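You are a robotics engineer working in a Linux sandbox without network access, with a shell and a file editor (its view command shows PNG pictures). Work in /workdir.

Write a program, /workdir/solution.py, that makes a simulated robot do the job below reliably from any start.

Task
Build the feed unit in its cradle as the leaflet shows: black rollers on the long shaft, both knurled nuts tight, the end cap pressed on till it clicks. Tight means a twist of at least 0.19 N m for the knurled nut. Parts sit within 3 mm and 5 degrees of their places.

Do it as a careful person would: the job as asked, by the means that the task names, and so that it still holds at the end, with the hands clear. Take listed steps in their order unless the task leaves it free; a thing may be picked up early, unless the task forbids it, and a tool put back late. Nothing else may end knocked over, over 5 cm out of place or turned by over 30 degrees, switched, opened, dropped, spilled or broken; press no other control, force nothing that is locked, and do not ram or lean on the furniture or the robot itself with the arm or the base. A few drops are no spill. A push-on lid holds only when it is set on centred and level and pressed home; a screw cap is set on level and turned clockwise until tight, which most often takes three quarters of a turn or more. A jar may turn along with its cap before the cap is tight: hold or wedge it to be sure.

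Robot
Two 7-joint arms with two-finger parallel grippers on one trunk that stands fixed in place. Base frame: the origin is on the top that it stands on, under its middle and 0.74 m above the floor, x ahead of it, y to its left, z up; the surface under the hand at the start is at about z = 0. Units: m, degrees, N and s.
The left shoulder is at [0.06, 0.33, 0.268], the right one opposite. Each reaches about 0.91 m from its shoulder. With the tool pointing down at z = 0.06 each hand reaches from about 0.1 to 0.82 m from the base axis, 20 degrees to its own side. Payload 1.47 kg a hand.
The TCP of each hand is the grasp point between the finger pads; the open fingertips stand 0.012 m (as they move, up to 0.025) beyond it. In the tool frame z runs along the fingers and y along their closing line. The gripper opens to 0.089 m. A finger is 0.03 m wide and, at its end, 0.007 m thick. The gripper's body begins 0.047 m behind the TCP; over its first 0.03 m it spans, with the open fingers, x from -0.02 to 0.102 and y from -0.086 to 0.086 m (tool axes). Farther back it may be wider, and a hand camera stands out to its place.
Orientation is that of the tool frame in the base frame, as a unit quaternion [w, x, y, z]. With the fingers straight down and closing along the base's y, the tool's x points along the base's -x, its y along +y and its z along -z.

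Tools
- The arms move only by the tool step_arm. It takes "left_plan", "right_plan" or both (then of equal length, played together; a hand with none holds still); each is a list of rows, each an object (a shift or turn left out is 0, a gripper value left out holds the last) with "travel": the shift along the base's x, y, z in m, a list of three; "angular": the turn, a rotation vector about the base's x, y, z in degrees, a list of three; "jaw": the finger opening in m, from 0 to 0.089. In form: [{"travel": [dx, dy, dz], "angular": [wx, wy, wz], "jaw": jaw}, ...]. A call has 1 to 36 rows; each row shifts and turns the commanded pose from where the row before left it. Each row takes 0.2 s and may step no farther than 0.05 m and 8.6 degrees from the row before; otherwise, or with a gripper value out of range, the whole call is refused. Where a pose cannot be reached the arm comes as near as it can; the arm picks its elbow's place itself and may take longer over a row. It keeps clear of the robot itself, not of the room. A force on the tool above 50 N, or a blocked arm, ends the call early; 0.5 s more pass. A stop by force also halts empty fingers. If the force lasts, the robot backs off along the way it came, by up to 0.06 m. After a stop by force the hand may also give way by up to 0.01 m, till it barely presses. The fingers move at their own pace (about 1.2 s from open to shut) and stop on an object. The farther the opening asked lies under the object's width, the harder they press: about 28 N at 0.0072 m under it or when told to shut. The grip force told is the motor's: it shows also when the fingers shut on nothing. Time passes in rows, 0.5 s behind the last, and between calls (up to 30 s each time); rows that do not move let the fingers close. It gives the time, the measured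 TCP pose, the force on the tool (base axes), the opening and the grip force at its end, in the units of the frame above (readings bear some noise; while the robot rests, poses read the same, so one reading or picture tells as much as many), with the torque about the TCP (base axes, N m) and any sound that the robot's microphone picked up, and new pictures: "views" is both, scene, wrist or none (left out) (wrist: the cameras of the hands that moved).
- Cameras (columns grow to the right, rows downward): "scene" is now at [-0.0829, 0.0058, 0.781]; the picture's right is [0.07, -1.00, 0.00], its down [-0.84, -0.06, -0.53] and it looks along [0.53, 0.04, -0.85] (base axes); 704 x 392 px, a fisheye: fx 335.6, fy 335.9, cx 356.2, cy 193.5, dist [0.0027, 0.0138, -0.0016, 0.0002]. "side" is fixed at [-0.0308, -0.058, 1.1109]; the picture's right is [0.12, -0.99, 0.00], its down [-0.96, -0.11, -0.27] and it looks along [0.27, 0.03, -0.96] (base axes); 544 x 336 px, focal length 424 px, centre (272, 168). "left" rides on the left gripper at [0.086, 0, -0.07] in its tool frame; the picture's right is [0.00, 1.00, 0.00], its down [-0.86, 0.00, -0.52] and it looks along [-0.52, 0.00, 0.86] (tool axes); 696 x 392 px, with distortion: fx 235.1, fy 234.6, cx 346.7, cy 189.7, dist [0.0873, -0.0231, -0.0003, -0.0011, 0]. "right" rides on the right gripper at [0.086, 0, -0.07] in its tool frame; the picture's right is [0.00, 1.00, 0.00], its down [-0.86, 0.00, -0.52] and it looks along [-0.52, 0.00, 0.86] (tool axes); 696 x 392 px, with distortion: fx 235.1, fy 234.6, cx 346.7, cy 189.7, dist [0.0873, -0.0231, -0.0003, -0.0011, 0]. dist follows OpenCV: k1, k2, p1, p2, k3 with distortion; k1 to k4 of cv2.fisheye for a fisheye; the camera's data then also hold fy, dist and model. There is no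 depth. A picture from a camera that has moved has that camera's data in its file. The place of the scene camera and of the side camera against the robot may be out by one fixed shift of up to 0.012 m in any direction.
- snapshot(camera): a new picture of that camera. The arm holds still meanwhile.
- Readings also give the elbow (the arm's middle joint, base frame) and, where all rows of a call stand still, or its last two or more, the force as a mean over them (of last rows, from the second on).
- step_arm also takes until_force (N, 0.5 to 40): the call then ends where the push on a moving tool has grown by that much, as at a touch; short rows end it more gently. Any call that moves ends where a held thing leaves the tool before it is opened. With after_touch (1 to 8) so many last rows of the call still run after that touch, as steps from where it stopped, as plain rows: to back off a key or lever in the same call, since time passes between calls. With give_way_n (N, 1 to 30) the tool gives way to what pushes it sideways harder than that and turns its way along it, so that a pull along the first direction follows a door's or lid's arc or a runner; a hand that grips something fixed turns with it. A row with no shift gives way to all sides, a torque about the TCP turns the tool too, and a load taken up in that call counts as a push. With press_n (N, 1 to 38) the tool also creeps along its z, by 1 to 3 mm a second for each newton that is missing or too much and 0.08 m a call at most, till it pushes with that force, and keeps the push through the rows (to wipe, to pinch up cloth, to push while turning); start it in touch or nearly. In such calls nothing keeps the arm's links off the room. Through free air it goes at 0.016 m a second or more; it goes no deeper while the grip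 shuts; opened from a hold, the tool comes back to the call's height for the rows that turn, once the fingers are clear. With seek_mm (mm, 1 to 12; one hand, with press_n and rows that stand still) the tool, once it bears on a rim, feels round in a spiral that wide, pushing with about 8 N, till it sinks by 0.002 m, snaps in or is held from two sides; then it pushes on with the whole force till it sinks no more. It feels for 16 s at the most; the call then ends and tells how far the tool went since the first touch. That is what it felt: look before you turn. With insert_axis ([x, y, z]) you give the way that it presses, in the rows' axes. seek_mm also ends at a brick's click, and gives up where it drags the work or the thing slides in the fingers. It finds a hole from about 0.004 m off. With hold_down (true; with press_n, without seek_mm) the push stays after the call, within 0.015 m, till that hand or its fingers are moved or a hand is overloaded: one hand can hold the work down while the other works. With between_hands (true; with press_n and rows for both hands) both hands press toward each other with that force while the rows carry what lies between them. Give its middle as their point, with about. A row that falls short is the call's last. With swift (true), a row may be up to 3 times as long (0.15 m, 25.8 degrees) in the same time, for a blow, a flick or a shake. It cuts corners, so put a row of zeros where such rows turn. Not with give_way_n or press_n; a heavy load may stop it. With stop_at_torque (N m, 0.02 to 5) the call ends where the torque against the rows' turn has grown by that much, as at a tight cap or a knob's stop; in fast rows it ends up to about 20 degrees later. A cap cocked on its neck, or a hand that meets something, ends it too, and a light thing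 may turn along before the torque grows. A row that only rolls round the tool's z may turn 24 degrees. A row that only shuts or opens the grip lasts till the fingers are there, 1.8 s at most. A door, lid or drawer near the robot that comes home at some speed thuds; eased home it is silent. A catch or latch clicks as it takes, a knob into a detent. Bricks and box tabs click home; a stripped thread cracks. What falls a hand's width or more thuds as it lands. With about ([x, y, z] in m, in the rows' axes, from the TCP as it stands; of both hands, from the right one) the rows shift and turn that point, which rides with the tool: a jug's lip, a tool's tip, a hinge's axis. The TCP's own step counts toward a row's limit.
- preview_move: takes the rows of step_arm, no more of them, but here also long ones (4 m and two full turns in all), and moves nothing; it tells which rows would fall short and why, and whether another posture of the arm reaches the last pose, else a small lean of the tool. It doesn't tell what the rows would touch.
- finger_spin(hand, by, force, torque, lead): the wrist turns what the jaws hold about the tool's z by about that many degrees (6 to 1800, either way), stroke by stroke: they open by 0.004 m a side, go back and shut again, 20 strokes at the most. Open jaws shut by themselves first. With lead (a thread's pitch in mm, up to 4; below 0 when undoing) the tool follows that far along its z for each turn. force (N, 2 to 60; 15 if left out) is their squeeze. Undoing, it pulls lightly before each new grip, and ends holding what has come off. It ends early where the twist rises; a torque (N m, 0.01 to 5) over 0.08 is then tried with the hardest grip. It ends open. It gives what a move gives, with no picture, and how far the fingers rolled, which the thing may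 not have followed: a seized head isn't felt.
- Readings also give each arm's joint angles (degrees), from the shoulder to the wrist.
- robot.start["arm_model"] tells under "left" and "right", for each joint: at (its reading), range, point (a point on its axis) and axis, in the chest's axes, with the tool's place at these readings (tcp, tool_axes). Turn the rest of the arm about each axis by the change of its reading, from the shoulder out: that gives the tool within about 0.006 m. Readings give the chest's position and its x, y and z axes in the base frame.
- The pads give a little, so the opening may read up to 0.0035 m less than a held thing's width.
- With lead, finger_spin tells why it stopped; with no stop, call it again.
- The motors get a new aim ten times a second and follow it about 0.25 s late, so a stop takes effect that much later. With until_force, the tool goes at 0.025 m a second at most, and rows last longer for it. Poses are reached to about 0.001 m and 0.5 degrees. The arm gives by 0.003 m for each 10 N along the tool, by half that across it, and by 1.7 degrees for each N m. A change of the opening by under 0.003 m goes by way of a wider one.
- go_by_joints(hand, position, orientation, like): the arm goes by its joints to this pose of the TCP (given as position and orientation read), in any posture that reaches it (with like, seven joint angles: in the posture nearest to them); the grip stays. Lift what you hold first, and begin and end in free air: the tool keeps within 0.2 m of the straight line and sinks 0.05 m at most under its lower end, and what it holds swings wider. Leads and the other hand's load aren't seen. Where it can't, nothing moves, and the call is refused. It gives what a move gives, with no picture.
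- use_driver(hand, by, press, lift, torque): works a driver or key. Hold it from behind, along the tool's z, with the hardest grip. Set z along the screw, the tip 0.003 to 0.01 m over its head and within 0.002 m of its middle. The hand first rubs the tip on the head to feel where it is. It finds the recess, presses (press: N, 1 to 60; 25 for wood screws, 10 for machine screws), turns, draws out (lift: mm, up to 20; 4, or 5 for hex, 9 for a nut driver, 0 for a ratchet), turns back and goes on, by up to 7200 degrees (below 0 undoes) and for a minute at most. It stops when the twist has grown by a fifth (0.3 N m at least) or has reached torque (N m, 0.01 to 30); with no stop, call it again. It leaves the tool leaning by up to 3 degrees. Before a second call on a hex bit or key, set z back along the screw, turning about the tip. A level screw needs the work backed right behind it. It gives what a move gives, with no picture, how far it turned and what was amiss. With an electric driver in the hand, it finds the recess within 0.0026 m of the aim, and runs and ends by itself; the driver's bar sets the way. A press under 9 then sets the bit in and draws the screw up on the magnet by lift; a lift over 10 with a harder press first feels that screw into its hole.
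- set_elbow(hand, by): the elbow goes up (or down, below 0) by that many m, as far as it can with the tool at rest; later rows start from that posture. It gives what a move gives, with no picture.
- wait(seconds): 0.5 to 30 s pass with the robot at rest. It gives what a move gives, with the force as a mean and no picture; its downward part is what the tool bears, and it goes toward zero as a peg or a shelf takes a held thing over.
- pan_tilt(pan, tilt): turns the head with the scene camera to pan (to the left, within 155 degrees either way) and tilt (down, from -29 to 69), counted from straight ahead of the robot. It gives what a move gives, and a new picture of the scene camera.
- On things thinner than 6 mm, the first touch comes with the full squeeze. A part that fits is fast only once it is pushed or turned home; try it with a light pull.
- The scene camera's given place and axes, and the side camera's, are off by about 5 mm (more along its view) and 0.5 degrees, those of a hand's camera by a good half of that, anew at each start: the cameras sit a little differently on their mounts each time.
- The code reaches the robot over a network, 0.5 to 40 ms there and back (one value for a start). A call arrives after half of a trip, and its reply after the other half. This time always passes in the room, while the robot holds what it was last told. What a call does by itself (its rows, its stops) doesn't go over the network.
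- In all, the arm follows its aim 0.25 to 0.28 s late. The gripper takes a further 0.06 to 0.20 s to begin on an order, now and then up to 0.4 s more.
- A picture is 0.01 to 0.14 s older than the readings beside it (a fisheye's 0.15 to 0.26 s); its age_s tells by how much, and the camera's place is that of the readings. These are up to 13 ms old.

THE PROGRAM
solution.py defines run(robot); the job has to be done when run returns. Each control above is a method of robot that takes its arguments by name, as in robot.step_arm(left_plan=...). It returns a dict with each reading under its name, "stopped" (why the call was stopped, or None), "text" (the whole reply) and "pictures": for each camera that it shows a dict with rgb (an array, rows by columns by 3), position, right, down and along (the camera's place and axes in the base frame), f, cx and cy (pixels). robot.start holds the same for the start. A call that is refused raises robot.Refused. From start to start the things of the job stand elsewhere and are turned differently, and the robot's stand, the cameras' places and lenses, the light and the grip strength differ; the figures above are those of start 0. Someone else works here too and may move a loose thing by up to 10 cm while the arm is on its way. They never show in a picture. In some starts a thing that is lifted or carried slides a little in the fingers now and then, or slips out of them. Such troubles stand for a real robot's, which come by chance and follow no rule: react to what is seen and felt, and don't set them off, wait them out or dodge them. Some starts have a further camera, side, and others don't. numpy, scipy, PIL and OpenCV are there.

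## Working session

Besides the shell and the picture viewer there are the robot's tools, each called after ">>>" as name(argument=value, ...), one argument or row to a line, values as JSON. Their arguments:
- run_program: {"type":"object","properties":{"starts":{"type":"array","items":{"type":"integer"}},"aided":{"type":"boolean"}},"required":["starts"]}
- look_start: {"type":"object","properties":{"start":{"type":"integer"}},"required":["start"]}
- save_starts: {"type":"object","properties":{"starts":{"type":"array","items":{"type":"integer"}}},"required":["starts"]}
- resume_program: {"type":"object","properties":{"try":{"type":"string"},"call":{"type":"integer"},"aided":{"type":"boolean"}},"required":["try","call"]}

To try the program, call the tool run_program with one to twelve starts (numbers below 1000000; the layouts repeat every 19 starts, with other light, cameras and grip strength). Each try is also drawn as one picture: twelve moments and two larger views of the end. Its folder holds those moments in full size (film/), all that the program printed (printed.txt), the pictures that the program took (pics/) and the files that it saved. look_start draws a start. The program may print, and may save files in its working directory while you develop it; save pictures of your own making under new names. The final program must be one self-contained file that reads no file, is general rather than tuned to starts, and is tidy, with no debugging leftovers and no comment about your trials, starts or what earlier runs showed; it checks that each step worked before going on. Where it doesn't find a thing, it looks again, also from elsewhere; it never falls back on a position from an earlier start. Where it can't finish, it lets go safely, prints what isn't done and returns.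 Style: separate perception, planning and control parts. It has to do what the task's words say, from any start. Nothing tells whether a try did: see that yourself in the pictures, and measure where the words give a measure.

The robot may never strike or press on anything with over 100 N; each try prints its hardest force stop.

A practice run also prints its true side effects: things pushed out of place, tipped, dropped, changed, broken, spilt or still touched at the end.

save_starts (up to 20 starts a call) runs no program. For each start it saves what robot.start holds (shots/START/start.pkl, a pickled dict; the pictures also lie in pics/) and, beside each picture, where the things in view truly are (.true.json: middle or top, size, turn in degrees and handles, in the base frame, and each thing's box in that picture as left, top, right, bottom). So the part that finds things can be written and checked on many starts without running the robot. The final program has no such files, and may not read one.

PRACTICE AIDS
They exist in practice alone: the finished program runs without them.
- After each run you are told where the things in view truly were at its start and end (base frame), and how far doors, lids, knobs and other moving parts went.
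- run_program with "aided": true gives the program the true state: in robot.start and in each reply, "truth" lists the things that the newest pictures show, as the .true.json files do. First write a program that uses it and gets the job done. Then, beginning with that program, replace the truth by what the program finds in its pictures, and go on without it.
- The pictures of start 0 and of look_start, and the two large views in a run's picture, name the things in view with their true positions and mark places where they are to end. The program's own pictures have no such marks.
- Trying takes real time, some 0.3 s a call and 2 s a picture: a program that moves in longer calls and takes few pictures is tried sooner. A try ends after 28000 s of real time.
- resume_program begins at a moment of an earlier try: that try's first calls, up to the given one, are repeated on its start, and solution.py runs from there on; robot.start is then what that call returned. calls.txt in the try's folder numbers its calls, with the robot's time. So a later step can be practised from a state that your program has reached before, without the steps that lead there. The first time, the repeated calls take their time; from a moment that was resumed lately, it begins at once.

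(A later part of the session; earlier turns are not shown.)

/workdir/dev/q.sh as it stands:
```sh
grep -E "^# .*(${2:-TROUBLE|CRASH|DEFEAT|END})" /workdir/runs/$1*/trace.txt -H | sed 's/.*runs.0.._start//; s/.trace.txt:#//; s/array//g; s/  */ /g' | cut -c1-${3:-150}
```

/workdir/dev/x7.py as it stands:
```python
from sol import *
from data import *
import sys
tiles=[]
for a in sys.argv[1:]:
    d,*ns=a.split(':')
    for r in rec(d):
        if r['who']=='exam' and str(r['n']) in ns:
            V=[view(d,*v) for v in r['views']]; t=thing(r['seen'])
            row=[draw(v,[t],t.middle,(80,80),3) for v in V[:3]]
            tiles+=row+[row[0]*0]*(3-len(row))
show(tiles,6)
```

>>> run_program(
  starts=[76,77,79,81,82,83,85,87,90,91,93,94],
  aided=true,
)

```text
start 76: the program ran to its end; ended at 1125 s after 605 calls; force stops 0; side effects: none; picture: runs/028_start76/film.png
truly, at the start (base frame, m): lower frame middle [0.474, 0.237, 0.054], turned -87.0 degrees; top plate middle [0.466, -0.137, 0.005], turned -88.0 degrees; flanged bush middle [0.247, 0.241, 0.009], turned 103.0 degrees; flanged bush middle [0.129, 0.007, 0.009], turned -19.0 degrees; flanged bush middle [0.189, 0.032, 0.009], turned 157.0 degrees; flanged bush middle [0.238, -0.087, 0.009], turned 41.0 degrees; long drive shaft middle [0.392, 0.274, 0.068], turned -90.0 degrees; short idler shaft middle [0.392, 0.226, 0.056], turned -90.0 degrees; rubber roller middle [0.167, -0.089, 0.01], turned -125.0 degrees; spacer sleeve middle [0.396, -0.123, 0.006], turned -153.0 degrees; rubber roller middle [0.189, -0.293, 0.01], turned -40.0 degrees; spacer sleeve middle [0.346, -0.281, 0.006], turned -91.0 degrees; nylon roller middle [0.426, 0.073, 0.01], turned -117.0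 degrees; spacer sleeve middle [0.401, -0.344, 0.006], turned -88.0 degrees; nylon roller middle [0.487, 0.005, 0.01], turned -79.0 degrees; belt pulley middle [0.333, -0.225, 0.007], turned -39.0 degrees
truly, at the end (base frame, m): lower frame middle [0.322, -0.025, 0.062], turned -90.0 degrees; top plate middle [0.322, -0.025, 0.1], turned -90.0 degrees; flanged bush middle [0.247, 0.241, 0.009], turned 103.0 degrees; flanged bush middle [0.322, -0.04, 0.019], turned -40.0 degrees; flanged bush middle [0.189, 0.032, 0.009], turned 157.0 degrees; flanged bush middle [0.322, -0.009, 0.019], turned 52.0 degrees; long drive shaft middle [0.392, 0.274, 0.068], turned -90.0 degrees; short idler shaft middle [0.392, 0.226, 0.056], turned -90.0 degrees; spacer sleeve middle [0.253, -0.271, 0.006], turned -40.0 degrees; rubber roller middle [0.167, -0.089, 0.01], turned -125.0 degrees; spacer sleeve middle [0.396, -0.123, 0.006], turned -153.0 degrees; rubber roller middle [0.189, -0.293, 0.01], turned -40.0 degrees; spacer sleeve middle [0.346, -0.281, 0.006], turned -91.0 degrees; nylon roller middle [0.426, 0.073, 0.01], turned -117.0 degrees; spacer sleeve middle [0.401, -0.344, 0.006], turned -88.0 degrees; nylon roller middle [0.487, 0.005, 0.01], turned -79.0 degrees

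start 77: the program ran to its end; ended at 2030 s after 1236 calls; force stops 0; side effects: none; picture: runs/028_start77/film.png
truly, at the start (base frame, m): lower frame middle [0.44, 0.033, 0.054], turned 92.0 degrees; top plate middle [0.386, -0.282, 0.005], turned 80.0 degrees; flanged bush middle [0.429, 0.173, 0.009], turned 161.0 degrees; flanged bush middle [0.064, 0.087, 0.009], turned 61.0 degrees; flanged bush middle [0.214, 0.304, 0.009], turned 59.0 degrees; flanged bush middle [0.211, 0.17, 0.009], turned 57.0 degrees; long drive shaft middle [0.392, 0.274, 0.068], turned -90.0 degrees; short idler shaft middle [0.392, 0.226, 0.056], turned -90.0 degrees; spacer sleeve middle [0.259, -0.135, 0.006], turned 136.0 degrees; rubber roller middle [0.246, -0.191, 0.01], turned 85.0 degrees; spacer sleeve middle [0.229, 0.069, 0.006], turned -28.0 degrees; rubber roller middle [0.56, -0.311, 0.01], turned -14.0 degrees; spacer sleeve middle [0.183, -0.257, 0.006], turned -62.0 degrees; nylon roller middle [0.452, -0.12, 0.01], turned -43.0 degrees; spacer sleeve middle [0.206, -0.045, 0.006], turned -110.0 degrees; nylon roller middle [0.273, -0.305, 0.01], turned 80.0 degrees
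truly, at the end (base frame, m): lower frame middle [0.322, -0.025, 0.062], turned 90.0 degrees; top plate middle [0.322, -0.025, 0.1], turned 90.0 degrees; flanged bush middle [0.322, -0.009, 0.019], turned 164.0 degrees; flanged bush middle [0.064, 0.087, 0.009], turned 61.0 degrees; flanged bush middle [0.322, -0.041, 0.019], turned -104.0 degrees; flanged bush middle [0.211, 0.17, 0.009], turned 57.0 degrees; long drive shaft middle [0.392, 0.274, 0.068], turned -90.0 degrees; short idler shaft middle [0.392, 0.226, 0.056], turned -90.0 degrees; spacer sleeve middle [0.259, -0.135, 0.006], turned 136.0 degrees; rubber roller middle [0.246, -0.191, 0.01], turned 85.0 degrees; spacer sleeve middle [0.229, 0.069, 0.006], turned -28.0 degrees; rubber roller middle [0.56, -0.311, 0.01], turned -14.0 degrees; spacer sleeve middle [0.183, -0.257, 0.006], turned -62.0 degrees; nylon roller middle [0.452, -0.12, 0.01], turned -43.0 degrees; spacer sleeve middle [0.206, -0.045, 0.006], turned -110.0 degrees; nylon roller middle [0.273, -0.305, 0.01], turned 80.0 degrees

start 79: the program ran to its end; ended at 1129 s after 630 calls; force stops 0; side effects: none; picture: runs/028_start79/film.png
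truly, at the start (base frame, m): lower frame middle [0.193, -0.342, 0.054], turned -78.0 degrees; top plate middle [0.399, -0.496, 0.005], turned 173.0 degrees; flanged bush middle [0.435, -0.327, 0.009], turned -124.0 degrees; flanged bush middle [0.305, -0.04, 0.009], turned -13.0 degrees; flanged bush middle [0.447, -0.232, 0.009], turned -114.0 degrees; flanged bush middle [0.443, -0.171, 0.009], turned 63.0 degrees; long drive shaft middle [0.392, -0.026, 0.068], turned -90.0 degrees; short idler shaft middle [0.392, -0.074, 0.056], turned -90.0 degrees; spacer sleeve middle [0.252, -0.581, 0.006], turned 40.0 degrees; rubber roller middle [0.162, -0.507, 0.01], turned -157.0 degrees; spacer sleeve middle [0.257, -0.249, 0.006], turned -99.0 degrees; rubber roller middle [0.27, -0.528, 0.01], turned 110.0 degrees; spacer sleeve middle [0.135, -0.615, 0.006], turned -127.0 degrees; nylon roller middle [0.466, -0.598, 0.01], turned -3.0 degrees; spacer sleeve middle [0.473, -0.423, 0.006], turned -145.0 degrees; nylon roller middle [0.407, -0.417, 0.01], turned 105.0 degrees
truly, at the end (base frame, m): lower frame middle [0.322, -0.325, 0.062], turned -90.0 degrees; top plate middle [0.322, -0.324, 0.1], turned -90.0 degrees; flanged bush middle [0.322, -0.34, 0.019], turned -134.0 degrees; flanged bush middle [0.305, -0.04, 0.009], turned -13.0 degrees; flanged bush middle [0.322, -0.309, 0.019], turned 175.0 degrees; flanged bush middle [0.443, -0.171, 0.009], turned 63.0 degrees; long drive shaft middle [0.392, -0.026, 0.068], turned -90.0 degrees; short idler shaft middle [0.392, -0.074, 0.056], turned -90.0 degrees; spacer sleeve middle [0.252, -0.581, 0.006], turned 40.0 degrees; rubber roller middle [0.162, -0.507, 0.01], turned -157.0 degrees; spacer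 sleeve middle [0.147, -0.333, 0.006], turned 161.0 degrees; rubber roller middle [0.27, -0.528, 0.01], turned 110.0 degrees; spacer sleeve middle [0.135, -0.615, 0.006], turned -127.0 degrees; nylon roller middle [0.466, -0.598, 0.01], turned -3.0 degrees; spacer sleeve middle [0.473, -0.423, 0.006], turned -145.0 degrees; nylon roller middle [0.407, -0.417, 0.01], turned 105.0 degrees

start 81: the program ran to its end; ended at 1531 s after 874 calls; force stops 0; side effects: none; picture: runs/028_start81/film.png
truly, at the start (base frame, m): lower frame middle [0.464, -0.231, 0.054], turned -79.0 degrees; top plate middle [0.475, -0.435, 0.005], turned -84.0 degrees; flanged bush middle [0.414, -0.432, 0.009], turned -39.0 degrees; flanged bush middle [0.185, -0.367, 0.009], turned 49.0 degrees; flanged bush middle [0.357, -0.12, 0.009], turned -135.0 degrees; flanged bush middle [0.397, -0.324, 0.009], turned -42.0 degrees; long drive shaft middle [0.392, -0.026, 0.068], turned -90.0 degrees; short idler shaft middle [0.392, -0.074, 0.056], turned -90.0 degrees; spacer sleeve middle [0.343, -0.19, 0.006], turned 2.0 degrees; rubber roller middle [0.421, -0.607, 0.01], turned -29.0 degrees; spacer sleeve middle [0.245, -0.668, 0.006], turned 145.0 degrees; rubber roller middle [0.147, -0.467, 0.01], turned 110.0 degrees; spacer sleeve middle [0.225, -0.354, 0.006], turned 5.0 degrees; nylon roller middle [0.384, -0.553, 0.01], turned 9.0 degrees; spacer sleeve middle [0.197, -0.435, 0.006], turned -134.0 degrees; nylon roller middle [0.283, -0.473, 0.01], turned 138.0 degrees
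truly, at the end (base frame, m): lower frame middle [0.322, -0.325, 0.062], turned -90.0 degrees; top plate middle [0.322, -0.325, 0.1], turned -90.0 degrees; flanged bush middle [0.322, -0.309, 0.019], turned -16.0 degrees; flanged bush middle [0.322, -0.34, 0.019], turned -125.0 degrees; flanged bush middle [0.357, -0.12, 0.009], turned -135.0 degrees; flanged bush middle [0.398, -0.324, 0.009], turned -43.0 degrees; long drive shaft middle [0.392, -0.026, 0.068], turned -90.0 degrees; short idler shaft middle [0.392, -0.074, 0.056], turned -90.0 degrees; spacer sleeve middle [0.343, -0.19, 0.006], turned 2.0 degrees; rubber roller middle [0.421, -0.607, 0.01], turned -29.0 degrees; spacer sleeve middle [0.245, -0.668, 0.006], turned 145.0 degrees; rubber roller middle [0.147, -0.467, 0.01], turned 110.0 degrees; spacer sleeve middle [0.212, -0.355, 0.006], turned -5.0 degrees; nylon roller middle [0.384, -0.553, 0.01], turned 9.0 degrees; spacer sleeve middle [0.197, -0.435, 0.006], turned -134.0 degrees; nylon roller middle [0.283, -0.473, 0.01], turned 138.0 degrees

start 82: the program ran to its end; ended at 1416 s after 816 calls; force stops 0; side effects: none; picture: runs/028_start82/film.png
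truly, at the start (base frame, m): lower frame middle [0.119, -0.098, 0.054], turned 161.0 degrees; top plate middle [0.425, -0.313, 0.005], turned -116.0 degrees; flanged bush middle [0.341, 0.053, 0.009], turned 14.0 degrees; flanged bush middle [0.331, 0.134, 0.009], turned 118.0 degrees; flanged bush middle [0.234, -0.145, 0.009], turned -8.0 degrees; flanged bush middle [0.148, 0.111, 0.009], turned 92.0 degrees; long drive shaft middle [0.392, 0.174, 0.068], turned -90.0 degrees; short idler shaft middle [0.392, 0.126, 0.056], turned -90.0 degrees; spacer sleeve middle [0.407, -0.195, 0.006], turned -59.0 degrees; rubber roller middle [0.449, -0.068, 0.01], turned 12.0 degrees; spacer sleeve middle [0.511, -0.413, 0.006], turned -84.0 degrees; rubber roller middle [0.417, -0.143, 0.01], turned -122.0 degrees; spacer sleeve middle [0.137, -0.214, 0.006], turned -91.0 degrees; nylon roller middle [0.436, -0.012, 0.01], turned 43.0 degrees; spacer sleeve middle [0.361, -0.418, 0.006], turned -56.0 degrees; nylon roller middle [0.212, -0.327, 0.01], turned 61.0 degrees
truly, at the end (base frame, m): lower frame middle [0.322, -0.125, 0.062], turned -90.0 degrees; top plate middle [0.322, -0.125, 0.1], turned -90.0 degrees; flanged bush middle [0.341, 0.053, 0.009], turned 14.0 degrees; flanged bush middle [0.323, -0.141, 0.019], turned 99.0 degrees; flanged bush middle [0.234, -0.145, 0.009], turned -8.0 degrees; flanged bush middle [0.322, -0.109, 0.019], turned -26.0 degrees; long drive shaft middle [0.392, 0.174, 0.068], turned -90.0 degrees; short idler shaft middle [0.392, 0.126, 0.056], turned -90.0 degrees; spacer sleeve middle [0.407, -0.195, 0.006], turned -59.0 degrees; rubber roller middle [0.449, -0.068, 0.01], turned 12.0 degrees; spacer sleeve middle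 [0.511, -0.413, 0.006], turned -84.0 degrees; rubber roller middle [0.417, -0.143, 0.01], turned -122.0 degrees; spacer sleeve middle [0.137, -0.214, 0.006], turned -91.0 degrees; nylon roller middle [0.436, -0.012, 0.01], turned 43.0 degrees; spacer sleeve middle [0.361, -0.418, 0.006], turned -56.0 degrees; nylon roller middle [0.212, -0.327, 0.01], turned 61.0 degrees

start 83: the program ran to its end; ended at 1117 s after 650 calls; force stops 0; side effects: none; picture: runs/028_start83/film.png
truly, at the start (base frame, m): lower frame middle [0.459, -0.071, 0.054], turned -112.0 degrees; top plate middle [0.221, -0.331, 0.005], turned -50.0 degrees; flanged bush middle [0.199, -0.053, 0.009], turned 6.0 degrees; flanged bush middle [0.399, -0.212, 0.009], turned 62.0 degrees; flanged bush middle [0.49, 0.145, 0.009], turned -28.0 degrees; flanged bush middle [0.494, 0.056, 0.009], turned 148.0 degrees; long drive shaft middle [0.392, 0.174, 0.068], turned -90.0 degrees; short idler shaft middle [0.392, 0.126, 0.056], turned -90.0 degrees; spacer sleeve middle [0.371, -0.004, 0.006], turned -107.0 degrees; rubber roller middle [0.27, -0.453, 0.01], turned -136.0 degrees; spacer sleeve middle [0.446, -0.258, 0.006], turned 165.0 degrees; rubber roller middle [0.365, -0.284, 0.01], turned 95.0 degrees; nylon roller middle [0.206, -0.176, 0.01], turned -63.0 degrees; spacer sleeve middle [0.329, -0.426, 0.006], turned -8.0 degrees; nylon roller middle [0.493, -0.294, 0.01], turned 132.0 degrees; belt pulley middle [0.457, -0.444, 0.007], turned -126.0 degrees
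truly, at the end (base frame, m): lower frame middle [0.322, -0.125, 0.062], turned -90.0 degrees; top plate middle [0.322, -0.126, 0.1], turned -90.0 degrees; flanged bush middle [0.199, -0.053, 0.009], turned 6.0 degrees; flanged bush middle [0.322, -0.141, 0.019], turned -116.0 degrees; flanged bush middle [0.49, 0.145, 0.009], turned -28.0 degrees; flanged bush middle [0.322, -0.109, 0.019], turned -26.0 degrees; long drive shaft middle [0.392, 0.174, 0.068], turned -90.0 degrees; short idler shaft middle [0.392, 0.126, 0.056], turned -90.0 degrees; spacer sleeve middle [0.371, -0.004, 0.006], turned -107.0 degrees; rubber roller middle [0.27, -0.453, 0.01], turned -136.0 degrees; spacer sleeve middle [0.446, -0.258, 0.006], turned 165.0 degrees; rubber roller middle [0.365, -0.284, 0.01], turned 95.0 degrees; spacer sleeve middle [0.159, -0.444, 0.006], turned -163.0 degrees; nylon roller middle [0.206, -0.176, 0.01], turned -63.0 degrees; spacer sleeve middle [0.329, -0.426, 0.006], turned -8.0 degrees; nylon roller middle [0.493, -0.294, 0.01], turned 132.0 degrees

start 85: the program ran to its end; ended at 1005 s after 589 calls; force stops 0; side effects: none; picture: runs/028_start85/film.png
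truly, at the start (base frame, m): lower frame middle [0.443, -0.09, 0.054], turned -112.0 degrees; top plate middle [0.437, -0.286, 0.005], turned 6.0 degrees; flanged bush middle [0.192, 0.012, 0.009], turned 9.0 degrees; flanged bush middle [0.22, 0.149, 0.009], turned -107.0 degrees; flanged bush middle [0.194, -0.1, 0.009], turned 52.0 degrees; flanged bush middle [0.502, 0.113, 0.009], turned -99.0 degrees; long drive shaft middle [0.392, 0.074, 0.068], turned -90.0 degrees; short idler shaft middle [0.392, 0.026, 0.056], turned -90.0 degrees; spacer sleeve middle [0.368, -0.365, 0.006], turned 151.0 degrees; rubber roller middle [0.185, -0.243, 0.01], turned -25.0 degrees; spacer sleeve middle [0.377, -0.526, 0.006], turned -136.0 degrees; rubber roller middle [0.441, -0.387, 0.01], turned 153.0 degrees; spacer sleeve middle [0.303, -0.403, 0.006], turned -117.0 degrees; nylon roller middle [0.4, -0.213, 0.01], turned -50.0 degrees; spacer sleeve middle [0.191, -0.394, 0.006], turned 138.0 degrees; nylon roller middle [0.258, -0.426, 0.01], turned 78.0 degrees
truly, at the end (base frame, m): lower frame middle [0.322, -0.225, 0.062], turned -90.0 degrees; top plate middle [0.322, -0.226, 0.1], turned 90.0 degrees; flanged bush middle [0.322, -0.241, 0.019], turned 10.0 degrees; flanged bush middle [0.22, 0.149, 0.009], turned -107.0 degrees; flanged bush middle [0.322, -0.21, 0.019], turned -57.0 degrees; flanged bush middle [0.502, 0.113, 0.009], turned -99.0 degrees; long drive shaft middle [0.392, 0.074, 0.068], turned -90.0 degrees; short idler shaft middle [0.392, 0.026, 0.056], turned -90.0 degrees; spacer sleeve middle [0.368, -0.365, 0.006], turned 151.0 degrees; rubber roller middle [0.185, -0.243, 0.01], turned -25.0 degrees; spacer sleeve middle [0.377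, -0.526, 0.006], turned -136.0 degrees; rubber roller middle [0.441, -0.387, 0.01], turned 153.0 degrees; spacer sleeve middle [0.303, -0.403, 0.006], turned -117.0 degrees; nylon roller middle [0.4, -0.213, 0.01], turned -50.0 degrees; spacer sleeve middle [0.191, -0.394, 0.006], turned 138.0 degrees; nylon roller middle [0.258, -0.426, 0.01], turned 78.0 degrees

start 87: the program ran to its end; ended at 1048 s after 595 calls; force stops 0; side effects: none; picture: runs/028_start87/film.png
truly, at the start (base frame, m): lower frame middle [0.456, 0.225, 0.054], turned -101.0 degrees; top plate middle [0.455, -0.048, 0.005], turned 96.0 degrees; flanged bush middle [0.21, 0.201, 0.009], turned -5.0 degrees; flanged bush middle [0.397, 0.115, 0.009], turned -32.0 degrees; flanged bush middle [0.183, -0.005, 0.009], turned -165.0 degrees; flanged bush middle [0.303, 0.27, 0.009], turned -92.0 degrees; long drive shaft middle [0.392, 0.274, 0.068], turned -90.0 degrees; short idler shaft middle [0.392, 0.226, 0.056], turned -90.0 degrees; spacer sleeve middle [0.226, 0.046, 0.006], turned -131.0 degrees; rubber roller middle [0.294, -0.275, 0.01], turned 179.0 degrees; spacer sleeve middle [0.346, 0.123, 0.006], turned 57.0 degrees; rubber roller middle [0.193, -0.133, 0.01], turned -5.0 degrees; spacer sleeve middle [0.243, -0.201, 0.006], turned -125.0 degrees; nylon roller middle [0.355, -0.162, 0.01], turned -55.0 degrees; spacer sleeve middle [0.268, 0.011, 0.006], turned 149.0 degrees; nylon roller middle [0.248, -0.087, 0.01], turned 12.0 degrees
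truly, at the end (base frame, m): lower frame middle [0.322, -0.025, 0.062], turned -90.0 degrees; top plate middle [0.322, -0.025, 0.1], turned 90.0 degrees; flanged bush middle [0.21, 0.201, 0.009], turned -5.0 degrees; flanged bush middle [0.322, -0.04, 0.019], turned -46.0 degrees; flanged bush middle [0.183, -0.005, 0.009], turned -165.0 degrees; flanged bush middle [0.322, -0.01, 0.019], turned -133.0 degrees; long drive shaft middle [0.392, 0.274, 0.068], turned -90.0 degrees; short idler shaft middle [0.392, 0.226, 0.056], turned -90.0 degrees; spacer sleeve middle [0.226, 0.046, 0.006], turned -131.0 degrees; rubber roller middle [0.294, -0.275, 0.01], turned 179.0 degrees; spacer sleeve middle [0.346, 0.123, 0.006], turned 57.0 degrees; rubber roller middle [0.193, -0.133, 0.01], turned -5.0 degrees; spacer sleeve middle [0.243, -0.201, 0.006], turned -125.0 degrees; nylon roller middle [0.355, -0.162, 0.01], turned -55.0 degrees; spacer sleeve middle [0.268, 0.011, 0.006], turned 149.0 degrees; nylon roller middle [0.248, -0.087, 0.01], turned 12.0 degrees

start 90: the program ran to its end; ended at 3161 s after 1881 calls; force stops 0; side effects: none; picture: runs/028_start90/film.png
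truly, at the start (base frame, m): lower frame middle [0.475, 0.194, 0.054], turned 101.0 degrees; top plate middle [0.374, -0.153, 0.005], turned 31.0 degrees; flanged bush middle [0.109, 0.172, 0.009], turned 153.0 degrees; flanged bush middle [0.342, 0.103, 0.009], turned -83.0 degrees; flanged bush middle [0.218, -0.026, 0.009], turned -80.0 degrees; flanged bush middle [0.537, 0.255, 0.009], turned -85.0 degrees; long drive shaft middle [0.392, 0.274, 0.068], turned -90.0 degrees; short idler shaft middle [0.392, 0.226, 0.056], turned -90.0 degrees; spacer sleeve middle [0.497, -0.249, 0.006], turned 139.0 degrees; rubber roller middle [0.167, -0.214, 0.01], turned -176.0 degrees; spacer sleeve middle [0.477, -0.189, 0.006], turned -128.0 degrees; rubber roller middle [0.165, 0.006, 0.01], turned -129.0 degrees; spacer sleeve middle [0.256, -0.241, 0.006], turned 22.0 degrees; nylon roller middle [0.386, -0.249, 0.01], turned 94.0 degrees; spacer sleeve middle [0.575, -0.317, 0.006], turned 26.0 degrees; nylon roller middle [0.462, 0.05, 0.01], turned -23.0 degrees
truly, at the end (base frame, m): lower frame middle [0.322, -0.025, 0.062], turned 90.0 degrees; top plate middle [0.322, -0.025, 0.1], turned 90.0 degrees; flanged bush middle [0.109, 0.172, 0.009], turned 153.0 degrees; flanged bush middle [0.342, 0.103, 0.009], turned -83.0 degrees; flanged bush middle [0.323, -0.04, 0.019], turned 83.0 degrees; flanged bush middle [0.323, -0.009, 0.019], turned -124.0 degrees; long drive shaft middle [0.392, 0.274, 0.068], turned -90.0 degrees; short idler shaft middle [0.392, 0.226, 0.056], turned -90.0 degrees; spacer sleeve middle [0.497, -0.249, 0.006], turned 139.0 degrees; rubber roller middle [0.167, -0.214, 0.01], turned -176.0 degrees; spacer sleeve middle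 [0.477, -0.189, 0.006], turned -128.0 degrees; rubber roller middle [0.165, 0.006, 0.01], turned -129.0 degrees; spacer sleeve middle [0.256, -0.241, 0.006], turned 22.0 degrees; nylon roller middle [0.386, -0.249, 0.01], turned 94.0 degrees; spacer sleeve middle [0.575, -0.317, 0.006], turned 26.0 degrees; nylon roller middle [0.452, 0.135, 0.01], turned -57.0 degrees

start 91: the program ran to its end; ended at 978 s after 545 calls; force stops 0; side effects: none; picture: runs/028_start91/film.png
truly, at the start (base frame, m): lower frame middle [0.412, 0.154, 0.054], turned -108.0 degrees; top plate middle [0.402, -0.324, 0.005], turned -91.0 degrees; flanged bush middle [0.199, 0.019, 0.009], turned 18.0 degrees; flanged bush middle [0.122, 0.014, 0.009], turned 68.0 degrees; flanged bush middle [0.298, 0.288, 0.009], turned 126.0 degrees; flanged bush middle [0.378, 0.024, 0.009], turned 167.0 degrees; long drive shaft middle [0.342, 0.224, 0.068], turned -90.0 degrees; short idler shaft middle [0.342, 0.176, 0.056], turned -90.0 degrees; spacer sleeve middle [0.036, -0.217, 0.006], turned -45.0 degrees; rubber roller middle [0.327, -0.209, 0.01], turned 169.0 degrees; rubber roller middle [0.174, -0.134, 0.01], turned 151.0 degrees; nylon roller middle [0.217, -0.302, 0.01], turned 19.0 degrees; nylon roller middle [0.271, -0.367, 0.01], turned -129.0 degrees; belt pulley middle [0.343, -0.06, 0.007], turned 75.0 degrees; knurled nut middle [0.411, -0.024, 0.007], turned 153.0 degrees; knurled nut middle [0.403, -0.104, 0.007], turned -153.0 degrees
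truly, at the end (base frame, m): lower frame middle [0.272, -0.075, 0.062], turned -90.0 degrees; top plate middle [0.272, -0.075, 0.1], turned -90.0 degrees; flanged bush middle [0.199, 0.019, 0.009], turned 18.0 degrees; flanged bush middle [0.272, -0.059, 0.019], turned 131.0 degrees; flanged bush middle [0.272, -0.09, 0.019], turned 76.0 degrees; flanged bush middle [0.378, 0.024, 0.009], turned 167.0 degrees; long drive shaft middle [0.342, 0.224, 0.068], turned -90.0 degrees; short idler shaft middle [0.342, 0.176, 0.056], turned -90.0 degrees; spacer sleeve middle [0.036, -0.217, 0.006], turned -45.0 degrees; rubber roller middle [0.327, -0.209, 0.01], turned 169.0 degrees; spacer sleeve middle [0.212, -0.256, 0.006], turned -121.0 degrees; rubber roller middle [0.174, -0.134, 0.01], turned 151.0 degrees; nylon roller middle [0.217, -0.302, 0.01], turned 19.0 degrees; spacer sleeve middle [0.162, -0.034, 0.006], turned 131.0 degrees; nylon roller middle [0.271, -0.367, 0.01], turned -129.0 degrees; belt pulley middle [0.343, -0.06, 0.007], turned 75.0 degrees

start 93: the program ran to its end; ended at 1869 s after 1057 calls; force stops 0; side effects: none; picture: runs/028_start93/film.png
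truly, at the start (base frame, m): lower frame middle [0.472, 0.07, 0.054], turned -91.0 degrees; top plate middle [0.451, -0.112, 0.005], turned -92.0 degrees; flanged bush middle [0.378, 0.14, 0.009], turned -79.0 degrees; flanged bush middle [0.158, -0.047, 0.009], turned 95.0 degrees; flanged bush middle [0.405, 0.094, 0.009], turned 91.0 degrees; flanged bush middle [0.341, -0.204, 0.009], turned -132.0 degrees; long drive shaft middle [0.392, 0.274, 0.068], turned -90.0 degrees; short idler shaft middle [0.392, 0.226, 0.056], turned -90.0 degrees; spacer sleeve middle [0.233, -0.02, 0.006], turned 46.0 degrees; rubber roller middle [0.317, -0.26, 0.01], turned -174.0 degrees; spacer sleeve middle [0.269, -0.315, 0.006], turned 81.0 degrees; rubber roller middle [0.204, -0.247, 0.01], turned 102.0 degrees; spacer sleeve middle [0.194, -0.164, 0.006], turned 102.0 degrees; nylon roller middle [0.255, -0.165, 0.01], turned -132.0 degrees; spacer sleeve middle [0.476, -0.236, 0.006], turned -96.0 degrees; nylon roller middle [0.216, -0.09, 0.01], turned 86.0 degrees
truly, at the end (base frame, m): lower frame middle [0.322, -0.025, 0.062], turned -90.0 degrees; top plate middle [0.322, -0.025, 0.1], turned -90.0 degrees; flanged bush middle [0.378, 0.14, 0.009], turned -79.0 degrees; flanged bush middle [0.322, -0.009, 0.019], turned 88.0 degrees; flanged bush middle [0.322, -0.041, 0.019], turned -106.0 degrees; flanged bush middle [0.341, -0.204, 0.009], turned -132.0 degrees; long drive shaft middle [0.392, 0.274, 0.068], turned -90.0 degrees; short idler shaft middle [0.392, 0.226, 0.056], turned -90.0 degrees; spacer sleeve middle [0.233, -0.02, 0.006], turned 46.0 degrees; rubber roller middle [0.317, -0.26, 0.01], turned -174.0 degrees; spacer sleeve middle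 [0.269, -0.315, 0.006], turned 81.0 degrees; rubber roller middle [0.204, -0.247, 0.01], turned 102.0 degrees; spacer sleeve middle [0.194, -0.164, 0.006], turned 102.0 degrees; nylon roller middle [0.255, -0.165, 0.01], turned -132.0 degrees; spacer sleeve middle [0.476, -0.236, 0.006], turned -96.0 degrees; nylon roller middle [0.216, -0.09, 0.01], turned 86.0 degrees

start 94: the program ran to its end; ended at 1380 s after 901 calls; force stops 0; side effects: none; picture: runs/028_start94/film.png
truly, at the start (base frame, m): lower frame middle [0.475, -0.009, 0.054], turned -94.0 degrees; top plate middle [0.468, -0.231, 0.005], turned -80.0 degrees; flanged bush middle [0.231, -0.186, 0.009], turned -81.0 degrees; flanged bush middle [0.418, -0.056, 0.009], turned -127.0 degrees; flanged bush middle [0.148, -0.13, 0.009], turned -23.0 degrees; flanged bush middle [0.362, 0.011, 0.009], turned 56.0 degrees; long drive shaft middle [0.392, 0.174, 0.068], turned -90.0 degrees; short idler shaft middle [0.392, 0.126, 0.056], turned -90.0 degrees; spacer sleeve middle [0.252, -0.316, 0.006], turned 152.0 degrees; rubber roller middle [0.265, -0.416, 0.01], turned -99.0 degrees; spacer sleeve middle [0.363, -0.473, 0.006], turned -68.0 degrees; rubber roller middle [0.389, -0.228, 0.01], turned -62.0 degrees; spacer sleeve middle [0.231, -0.266, 0.006], turned -81.0 degrees; spacer sleeve middle [0.296, -0.464, 0.006], turned 91.0 degrees; nylon roller middle [0.552, -0.42, 0.01], turned -95.0 degrees; belt pulley middle [0.375, -0.309, 0.007], turned 82.0 degrees
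truly, at the end (base frame, m): lower frame middle [0.322, -0.125, 0.062], turned -90.0 degrees; top plate middle [0.468, -0.231, 0.005], turned -80.0 degrees; flanged bush middle [0.322, -0.109, 0.019], turned -119.0 degrees; flanged bush middle [0.418, -0.056, 0.009], turned -127.0 degrees; flanged bush middle [0.391, -0.135, 0.009], turned 56.0 degrees; flanged bush middle [0.362, 0.011, 0.009], turned 56.0 degrees; long drive shaft middle [0.392, 0.174, 0.068], turned -90.0 degrees; short idler shaft middle [0.392, 0.126, 0.056], turned -90.0 degrees; spacer sleeve middle [0.252, -0.316, 0.006], turned 152.0 degrees; rubber roller middle [0.265, -0.416, 0.01], turned -99.0 degrees; spacer sleeve middle [0.363, -0.473, 0.006], turned -68.0 degrees; rubber roller middle [0.389, -0.228, 0.01], turned -62.0 degrees; spacer sleeve middle [0.231, -0.266, 0.006], turned -81.0 degrees; nylon roller middle [0.13, -0.408, 0.01], turned 10.0 degrees; spacer sleeve middle [0.296, -0.464, 0.006], turned 91.0 degrees; nylon roller middle [0.552, -0.42, 0.01], turned -95.0 degrees
```

```bash
cd /workdir; sh dev/q.sh 028 "TROUBLE|CRASH|DEFEAT|END" 110 | grep -v "slipped out"
```

```text
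76 605 END 5 1125.1 real 2096 cpu 230
77 403 TROUBLE it does not go in
77 1236 END 5 2030.1 real 2993 cpu 391
79 87 TROUBLE the right hand did not get to [ 0.23 -0.03 0.09] (stopped in row 1 (right hand): the force on th
79 137 TROUBLE the left hand did not get to [ 0.24 -0.28 0.16] (out of reach)
79 630 END 5 1128.9 real 1794 cpu 94
81 874 END 5 1530.9 real 2347 cpu 253
82 215 TROUBLE the right hand did not get to [0.15 0.11 0.15] (out of reach)
82 816 END 5 1415.8 real 2522 cpu 408
83 650 END 5 1116.7 real 1973 cpu 258
85 589 END 5 1005.5 real 1723 cpu 94
87 595 END 5 1047.6 real 2015 cpu 228
90 1877 DEFEAT the knurled nut could not be fitted
90 1881 END 4 3161.1 real 3641 cpu 280
91 545 END 5 977.9 real 1942 cpu 256
93 406 TROUBLE the left hand did not get to [0.45 0.38 0.03] (stopped in row 1 (left hand): the force on the t
93 461 TROUBLE the left hand did not get to [0.45 0.38 0.03] (stopped in row 1 (left hand): the force on the t
93 512 TROUBLE the flanged bush is no longer where it was
93 1057 END 5 1868.5 real 2798 cpu 374
94 486 TROUBLE the left hand did not get to [0.38 0.28 0.04] (stopped in row 1 (left hand): the force on the t
94 540 TROUBLE the left hand did not get to [0.38 0.28 0.04] (stopped in row 1 (left hand): the force on the t
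94 608 TROUBLE the flanged bush is no longer where it was
94 679 TROUBLE the left hand did not get to [0.45 0.3 0.03] (stopped in row 1 (left hand): the force on the to
94 731 TROUBLE the left hand did not get to [0.44 0.3 0.03] (stopped in row 1 (left hand): the force on the to
94 786 TROUBLE the left hand did not get to [0.44 0.3 0.03] (stopped in row 1 (left hand): the force on the to
94 839 TROUBLE the right hand did not get to [0.45 0.29 0.03] (stopped in row 1 (right hand): the force on the
94 897 TROUBLE the right hand did not get to [0.45 0.29 0.03] (stopped in row 1 (right hand): the force on the
94 897 DEFEAT the flanged bush could not be fitted
94 901 END 2 1380.4 real 2332 cpu 322
```

```bash
cd /workdir; grep '^#' runs/028_start94/trace.txt | awk '$2>=300 && $2<690' | grep -v "SEEN take" | sed 's/array//g' | tr -s ' ' | cut -c1-150 | head -40; echo; grep '^#' runs/028_start93/trace.txt | awk '$2>=280 && $2<680' | grep -v "SEEN take" | sed 's/array//g' | tr -s ' ' | cut -c1-150 | head -30
```

```text
# 300 SEEN sees_in_unit flanged bush [-1.9 1.5 0. ] 0.26 true [-12.6 3.6 10. 0. ]
# 300 SEARCH ['flanged bush']
# 344 TUMB flanged bush [(([ 308., -106., 30.]), 0.45), (([ 222., -124., 27.]), 0.23), (([ 204., -128., 10.]), 0.14), (([ 273., -162., 9.]), 0.13)]
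# 359 EXAM flanged bush [ 308. -106. 30.] 0.45 -> [ 308. -107. 29.] lean 2 score 0.44 true [ 1.2 0.7 -0. 0. ]
# 359 TAKE 1 flanged bush left fit cost 0.5 [ 308. -107. 20.] lean 0 tilt 0 0 roll 120 119 t 541.2
# 376 SEEN fit flanged bush [-0.1 0.6 0. ] 0.43 true [ 0.3 0.1 -0.2 1. ]
# 383 DOWN [0.03 0.02 9.9 ] False
# 388 SEEN sees_in_unit flanged bush [-0.9 0.4 0. ] 0.57 true [ 0.4 0.6 -0. 0. ]
# 388 TAKE 2 flanged bush left fit cost 0.5 [ 222. -125. 0.] lean 0 tilt 0 0 roll 150 151 t 576.1
# 397 DROP flanged bush 8 10
# 399 TROUBLE the flanged bush slipped out of the fingers
# 403 SEEN sees_in_unit flanged bush [0.3 1.2 0. ] 0.21 true [ 0.4 31.6 -0. 0. ]
# 407 SEEN sees_in_unit flanged bush [0.1 2.3 0. ] 0.19 true [ 0.4 31.6 -0. 0. ]
# 411 SEEN sees_in_unit flanged bush [ 1.9 -1.8 0. ] 0.15 true [ 0.4 31.6 -0. 0. ]
# 415 SEEN sees_in_unit flanged bush [-0.3 -2.5 0. ] 0.18 true [ 0.4 31.6 -0. 0. ]
# 415 SEARCH ['flanged bush']
# 474 EXAM flanged bush [375. 284. 9.] 0.29 -> [377. 284. 8.] lean 2 score 0.23 true [ -14.7 -273.3 1.1 0. ]
# 474 TAKE 2 flanged bush left fit cost 0.6 [377. 284. 0.] lean 0 tilt 0 0 roll 158 151 t 694.1
# 486 TROUBLE the left hand did not get to [0.38 0.28 0.04] (stopped in row 1 (left hand): the force on the tool changed by as much as was asked; the 
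# 486 SEARCH []
# 530 TAKE 2 flanged bush left fit cost 0.6 [377. 284. 0.] lean 0 tilt 0 0 roll 188 151 t 768.9
# 540 TROUBLE the left hand did not get to [0.38 0.28 0.04] (stopped in row 1 (left hand): the force on the tool changed by as much as was asked; the 
# 540 SEARCH []
# 583 TUMB flanged bush [(([449., 292., 14.]), 0.26), (([ 390., -135., 9.]), 0.21), (([386., 288., 13.]), 0.17), (([362., 12., 26.]), 0.14)]
# 598 EXAM flanged bush [449. 292. 14.] 0.26 -> [448. 293. 13.] lean 138 score 0.23 true [ -86. -281.9 -4. 0. ]
# 598 TAKE 2 flanged bush left aside cost 12.5 [449. 287. 20.] lean 138 tilt 0 -58 roll 279 288 t 894.5
# 608 TROUBLE the flanged bush is no longer where it was
# 608 SEARCH ['flanged bush']
# 652 TUMB flanged bush [(([449., 292., 13.]), 0.25), (([375., 290., 11.]), 0.22), (([ 390., -135., 9.]), 0.21), (([ 372., -135., 5.]), 0.14)]
# 667 EXAM flanged bush [449. 292. 13.] 0.25 -> [448. 293. 14.] lean 135 score 0.24 true [ -85.7 -281.6 -4.9 0. ]
# 667 TAKE 2 flanged bush left aside cost 13.0 [449. 286. 20.] lean 135 tilt -20 32 roll 103 101 t 1018.5
# 679 TROUBLE the left hand did not get to [0.45 0.3 0.03] (stopped in row 1 (left hand): the force on the tool changed by as much as was asked; the c
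# 679 SEARCH []

# 280 TUMB flanged bush [(([317., -7., 24.]), 0.4), (([445., 393., 13.]), 0.18), (([376., 149., 27.]), 0.15), (([ 345., -205., 28.]), 0.13)]
# 299 EXAM flanged bush [317. -7. 24.] 0.40 -> [320. -8. 25.] lean 37 score 0.51 true [ 0.1 -0.2 -0.3 36. ]
# 299 TAKE 1 flanged bush left aside cost 3.3 [325. -10. 18.] lean 37 tilt -58 -20 roll 209 221 t 452.4
# 314 TROUBLE the flanged bush slipped out of the fingers
# 314 SEARCH ['flanged bush']
# 365 TUMB flanged bush [(([ 342., -205., 26.]), 0.16), (([449., 385., 11.]), 0.14), (([373., 378., 22.]), 0.14), (([374., 378., 22.]), 0.14)]
# 380 EXAM flanged bush [ 342. -205. 26.] 0.16 -> [ 339. -204. 26.] lean 74 score 0.17 true [ 1.6 0.5 -16.8 0. ]
# 398 EXAM flanged bush [449. 385. 11.] 0.14 -> [439. 390. 10.] lean 32 score 0.22 true [ -60.8 -249.7 -0.6 0. ]
# 398 TAKE 1 flanged bush left aside cost 1.2 [436. 393. 4.] lean 32 tilt 0 32 roll 300 268 t 646.6
# 406 TROUBLE the left hand did not get to [0.45 0.38 0.03] (stopped in row 1 (left hand): the force on the tool changed by as much as was asked; the 
# 406 SEARCH []
# 450 TAKE 1 flanged bush left aside cost 1.4 [436. 393. 4.] lean 32 tilt 0 -30 roll 120 88 t 709.2
# 461 TROUBLE the left hand did not get to [0.45 0.38 0.03] (stopped in row 1 (left hand): the force on the tool changed by as much as was asked; the 
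# 461 SEARCH []
# 505 TAKE 1 flanged bush left aside cost 1.4 [436. 393. 4.] lean 32 tilt 32 0 roll 120 127 t 785.8
# 512 TROUBLE the flanged bush is no longer where it was
# 512 SEARCH ['flanged bush']
# 555 TUMB flanged bush [(([339., -24., 29.]), 0.5), (([378., 142., 26.]), 0.15), (([291., -81., 20.]), 0.13), (([425., 400., 5.]), 0.12)]
# 570 EXAM flanged bush [339. -24. 29.] 0.50 -> [338. -24. 29.] lean 177 score 0.44 true [ -0.4 -0.5 -0.4 180. ]
# 570 TAKE 1 flanged bush right aside cost 16.8 [338. -24. 38.] lean 180 tilt 0 -58 roll 216 216 t 911.3
# 609 EXAM flanged bush [423. 35. 14.] 0.48 -> [426. 48. 9.] lean 17 score 0.21 true [ -1.3 2.7 -0.3 180. ]
# 609 TAKE 1 flanged bush right aside cost 1.1 [427. 46. 2.] lean 17 tilt 8 -10 roll 237 235 t 989.2
# 640 EXAM flanged bush [423. 36. 13.] 0.24 -> [423. 37. 9.] lean 176 score 0.43 true [ -0.6 -0.3 0. 180. ]
# 640 TAKE 1 flanged bush right aside cost 16.7 [423. 37. 18.] lean 180 tilt 15 -58 roll 237 237 t 1040.7
# 670 EXAM flanged bush [421. 35. 22.] 0.47 -> [420. 26. 9.] lean 73 score 0.41 true [-0.4 0. 0.1 72. ]
# 670 TAKE 1 flanged bush right aside cost 1.2 [423. 18. 7.] lean 73 tilt 15 -58 roll 241 236 t 1092.1
```

```bash
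cd /workdir; grep '^#' runs/028_start90/trace.txt | grep "DROP\|TAKE\|EXAM" | awk '$2>=400' | tr -s ' ' | cut -c1-130 | head -24; echo;  grep '^#' runs/028_start77/trace.txt | grep "DROP\|TAKE\|EXAM\|TROUB" | awk '$2>=100 && $2<700' | tr -s ' ' | cut -c1-130 | head -24
```

```text
# 458 EXAM knurled nut [514. 74. 13.] 0.27 -> [507. 82. 8.] lean 21 score 0.26 true None
# 458 TAKE 4 knurled nut right aside cost 1.2 [504. 82. 3.] lean 21 tilt -10 8 roll 299 291 t 698.8
# 488 EXAM knurled nut [462. 134. 11.] 0.34 -> [474. 127. 12.] lean 29 score 0.21 true None
# 488 TAKE 4 knurled nut right aside cost 1.2 [476. 124. 4.] lean 29 tilt -10 15 roll 76 71 t 750.6
# 516 EXAM knurled nut [463. 134. 12.] 0.25 -> [454. 147. 12.] lean 29 score 0.22 true None
# 516 TAKE 4 knurled nut right aside cost 1.7 [451. 147. 4.] lean 29 tilt 8 -20 roll 123 129 t 799.8
# 546 EXAM knurled nut [442. 135. 13.] 0.21 -> [452. 132. 12.] lean 27 score 0.23 true None
# 546 TAKE 4 knurled nut right aside cost 1.1 [454. 129. 4.] lean 27 tilt -10 15 roll 78 71 t 849.6
# 574 EXAM knurled nut [463. 135. 11.] 0.25 -> [454. 144. 12.] lean 30 score 0.23 true None
# 574 TAKE 4 knurled nut right aside cost 1.4 [450. 144. 4.] lean 30 tilt 8 -20 roll 133 129 t 899.5
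# 605 EXAM knurled nut [442. 135. 12.] 0.30 -> [457. 130. 12.] lean 27 score 0.22 true None
# 605 TAKE 4 knurled nut right aside cost 1.1 [459. 127. 4.] lean 27 tilt -10 15 roll 71 71 t 950.8
# 635 EXAM knurled nut [462. 135. 12.] 0.25 -> [460. 148. 12.] lean 27 score 0.21 true None
# 635 TAKE 4 knurled nut right aside cost 1.1 [462. 151. 4.] lean 27 tilt -10 15 roll 188 231 t 1002.1
# 664 EXAM knurled nut [462. 135. 11.] 0.29 -> [467. 121. 12.] lean 30 score 0.23 true None
# 664 TAKE 4 knurled nut right aside cost 1.2 [469. 118. 4.] lean 30 tilt -10 15 roll 77 71 t 1054.1
# 698 EXAM knurled nut [462. 137. 12.] 0.24 -> [454. 151. 12.] lean 29 score 0.22 true None
# 698 TAKE 4 knurled nut right aside cost 1.4 [451. 151. 4.] lean 29 tilt 8 -20 roll 118 129 t 1107.5
# 726 EXAM knurled nut [442. 135. 12.] 0.29 -> [454. 135. 12.] lean 26 score 0.20 true None
# 726 TAKE 4 knurled nut right aside cost 1.1 [451. 135. 4.] lean 26 tilt -10 15 roll 318 309 t 1157.1
# 759 EXAM knurled nut [444. 135. 12.] 0.27 -> [451. 140. 8.] lean 25 score 0.19 true None
# 759 TAKE 4 knurled nut right aside cost 1.0 [448. 140. 3.] lean 25 tilt -10 15 roll 296 289 t 1211.3
# 787 EXAM knurled nut [443. 135. 12.] 0.33 -> [458. 126. 12.] lean 28 score 0.22 true None
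# 787 TAKE 4 knurled nut right aside cost 1.2 [459. 123. 4.] lean 28 tilt -10 15 roll 66 71 t 1260.6

# 114 DROP lower frame 6 9
# 116 TROUBLE the lower frame slipped out of the fingers
# 191 EXAM lower frame [370. -10. 7.] 0.22 -> [370. -10. 13.] lean 21 score 0.38 true [-0.5 0.1 -0.4 21. ]
# 191 TAKE 0 lower frame right aside cost 1.0 [368. -10. 8.] lean 21 tilt 0 -20 roll 142 164 t 291.0
# 228 EXAM lower frame [ 483. -304. 7.] 0.64 -> [ 488. -306. 6.] lean 1 score 0.46 true [ 0. 0.1 -0.5 0. ]
# 228 TAKE 0 lower frame right fit cost 1.1 [ 488. -306. 0.] lean 0 tilt 0 0 roll 243 220 t 342.3
# 403 TROUBLE it does not go in
# 424 EXAM lower frame [ 486. -306. 13.] 0.33 -> [ 488. -305. 6.] lean 0 score 0.53 true [-0.2 0.1 -0.5 0. ]
# 468 TAKE 0 lower frame right fit cost 1.3 [ 488. -305. 0.] lean 0 tilt 0 0 roll 64 41 t 638.0
# 502 TAKE 1 flanged bush right fit cost 0.5 [143. 74. 0.] lean 0 tilt 0 0 roll 72 69 t 694.7
# 514 DROP flanged bush 13 16
# 516 TROUBLE the flanged bush slipped out of the fingers
# 593 EXAM flanged bush [252. -10. 9.] 0.43 -> [251. -10. 9.] lean 178 score 0.41 true [ -0.4 0. -0.1 180. ]
# 593 TAKE 1 flanged bush right aside cost 16.9 [251. -10. 18.] lean 180 tilt 15 -58 roll 209 217 t 816.0
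# 627 EXAM flanged bush [222. 15. 23.] 0.45 -> [225. 12. 10.] lean 73 score 0.36 true [-1. 0.2 -0.9 72. ]
# 627 TAKE 1 flanged bush right aside cost 1.2 [227. 3. 7.] lean 73 tilt 15 -58 roll 217 228 t 891.3
# 659 EXAM flanged bush [164. 15. 9.] 0.40 -> [163. 15. 9.] lean 1 score 0.50 true [-0.2 -0.2 -0.2 0. ]
# 659 TAKE 1 flanged bush right fit cost 0.5 [430. 174. 0.] lean 0 tilt 0 0 roll 76 69 t 948.3
# 670 TROUBLE the flanged bush slipped out of the fingers
```

```bash
cd /workdir/dev; python3 x7.py 028_start94:474:598 028_start93:398:609 028_start90:458:516; cd ..; grep '^#' runs/028_start77/trace.txt | awk '$2>=228 && $2<300' | tr -s ' ' | cut -c1-130 | head -14; grep '^#' runs/028_start90/trace.txt | awk '$2>=370 && $2<460' | sed 's/array//g' | tr -s ' ' | cut -c1-170
```

```text
# 228 EXAM lower frame [ 483. -304. 7.] 0.64 -> [ 488. -306. 6.] lean 1 score 0.46 true [ 0. 0.1 -0.5 0. ]
# 228 TAKE 0 lower frame right fit cost 1.1 [ 488. -306. 0.] lean 0 tilt 0 0 roll 243 220 t 342.3
# 237 SEEN take lower frame [0.1 1.4 0. ] 0.33 true [-0.7 0.2 0. 0. ]
# 247 SEEN fit lower frame [ 1.3 -2. 0. ] 0.25 true [ 0.1 -3.4 -6.8 2. ]
# 255 DOWN [-0.54 0.29 18.91] True
# 256 STIR [-0.13 1.21 13.96]
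# 257 DOWN [-0.23 1.21 13.96] True
# 258 STIR [-0.13 1.24 13.98]
# 265 DOWN [-0.27 0.75 16.86] True
# 266 STIR [-0.51 0.96 15.2 ]
# 267 DOWN [-0.53 1.06 13.8 ] True
# 268 STIR [-0.13 1.04 13.78]
# 275 DOWN [-0.67 0.94 16.19] True
# 276 STIR [-0.63 1.06 15.03]
# 374 SEEN take knurled nut [ 0.5 -1.1 0. ] 0.49 true None
# 380 DROP knurled nut 10 13
# 382 TROUBLE the knurled nut slipped out of the fingers
# 386 SEEN sees_in_unit knurled nut [ 1.1 -0.6 0. ] 0.09 true None
# 390 SEEN sees_in_unit knurled nut [-1.5 -0.1 0. ] 0.06 true None
# 394 SEEN sees_in_unit knurled nut [ 0.4 -2.1 0. ] 0.08 true None
# 398 SEEN sees_in_unit knurled nut [1.6 1. 0. ] 0.04 true None
# 398 SEARCH ['knurled nut']
# 443 TUMB knurled nut [(([514., 74., 13.]), 0.27), (([534., 0., 14.]), 0.15), (([ 388., -243., 26.]), 0.14), (([ 692., -410., -1.]), 0.14)]
# 458 EXAM knurled nut [514. 74. 13.] 0.27 -> [507. 82. 8.] lean 21 score 0.26 true None
# 458 TAKE 4 knurled nut right aside cost 1.2 [504. 82. 3.] lean 21 tilt -10 8 roll 299 291 t 698.8
```

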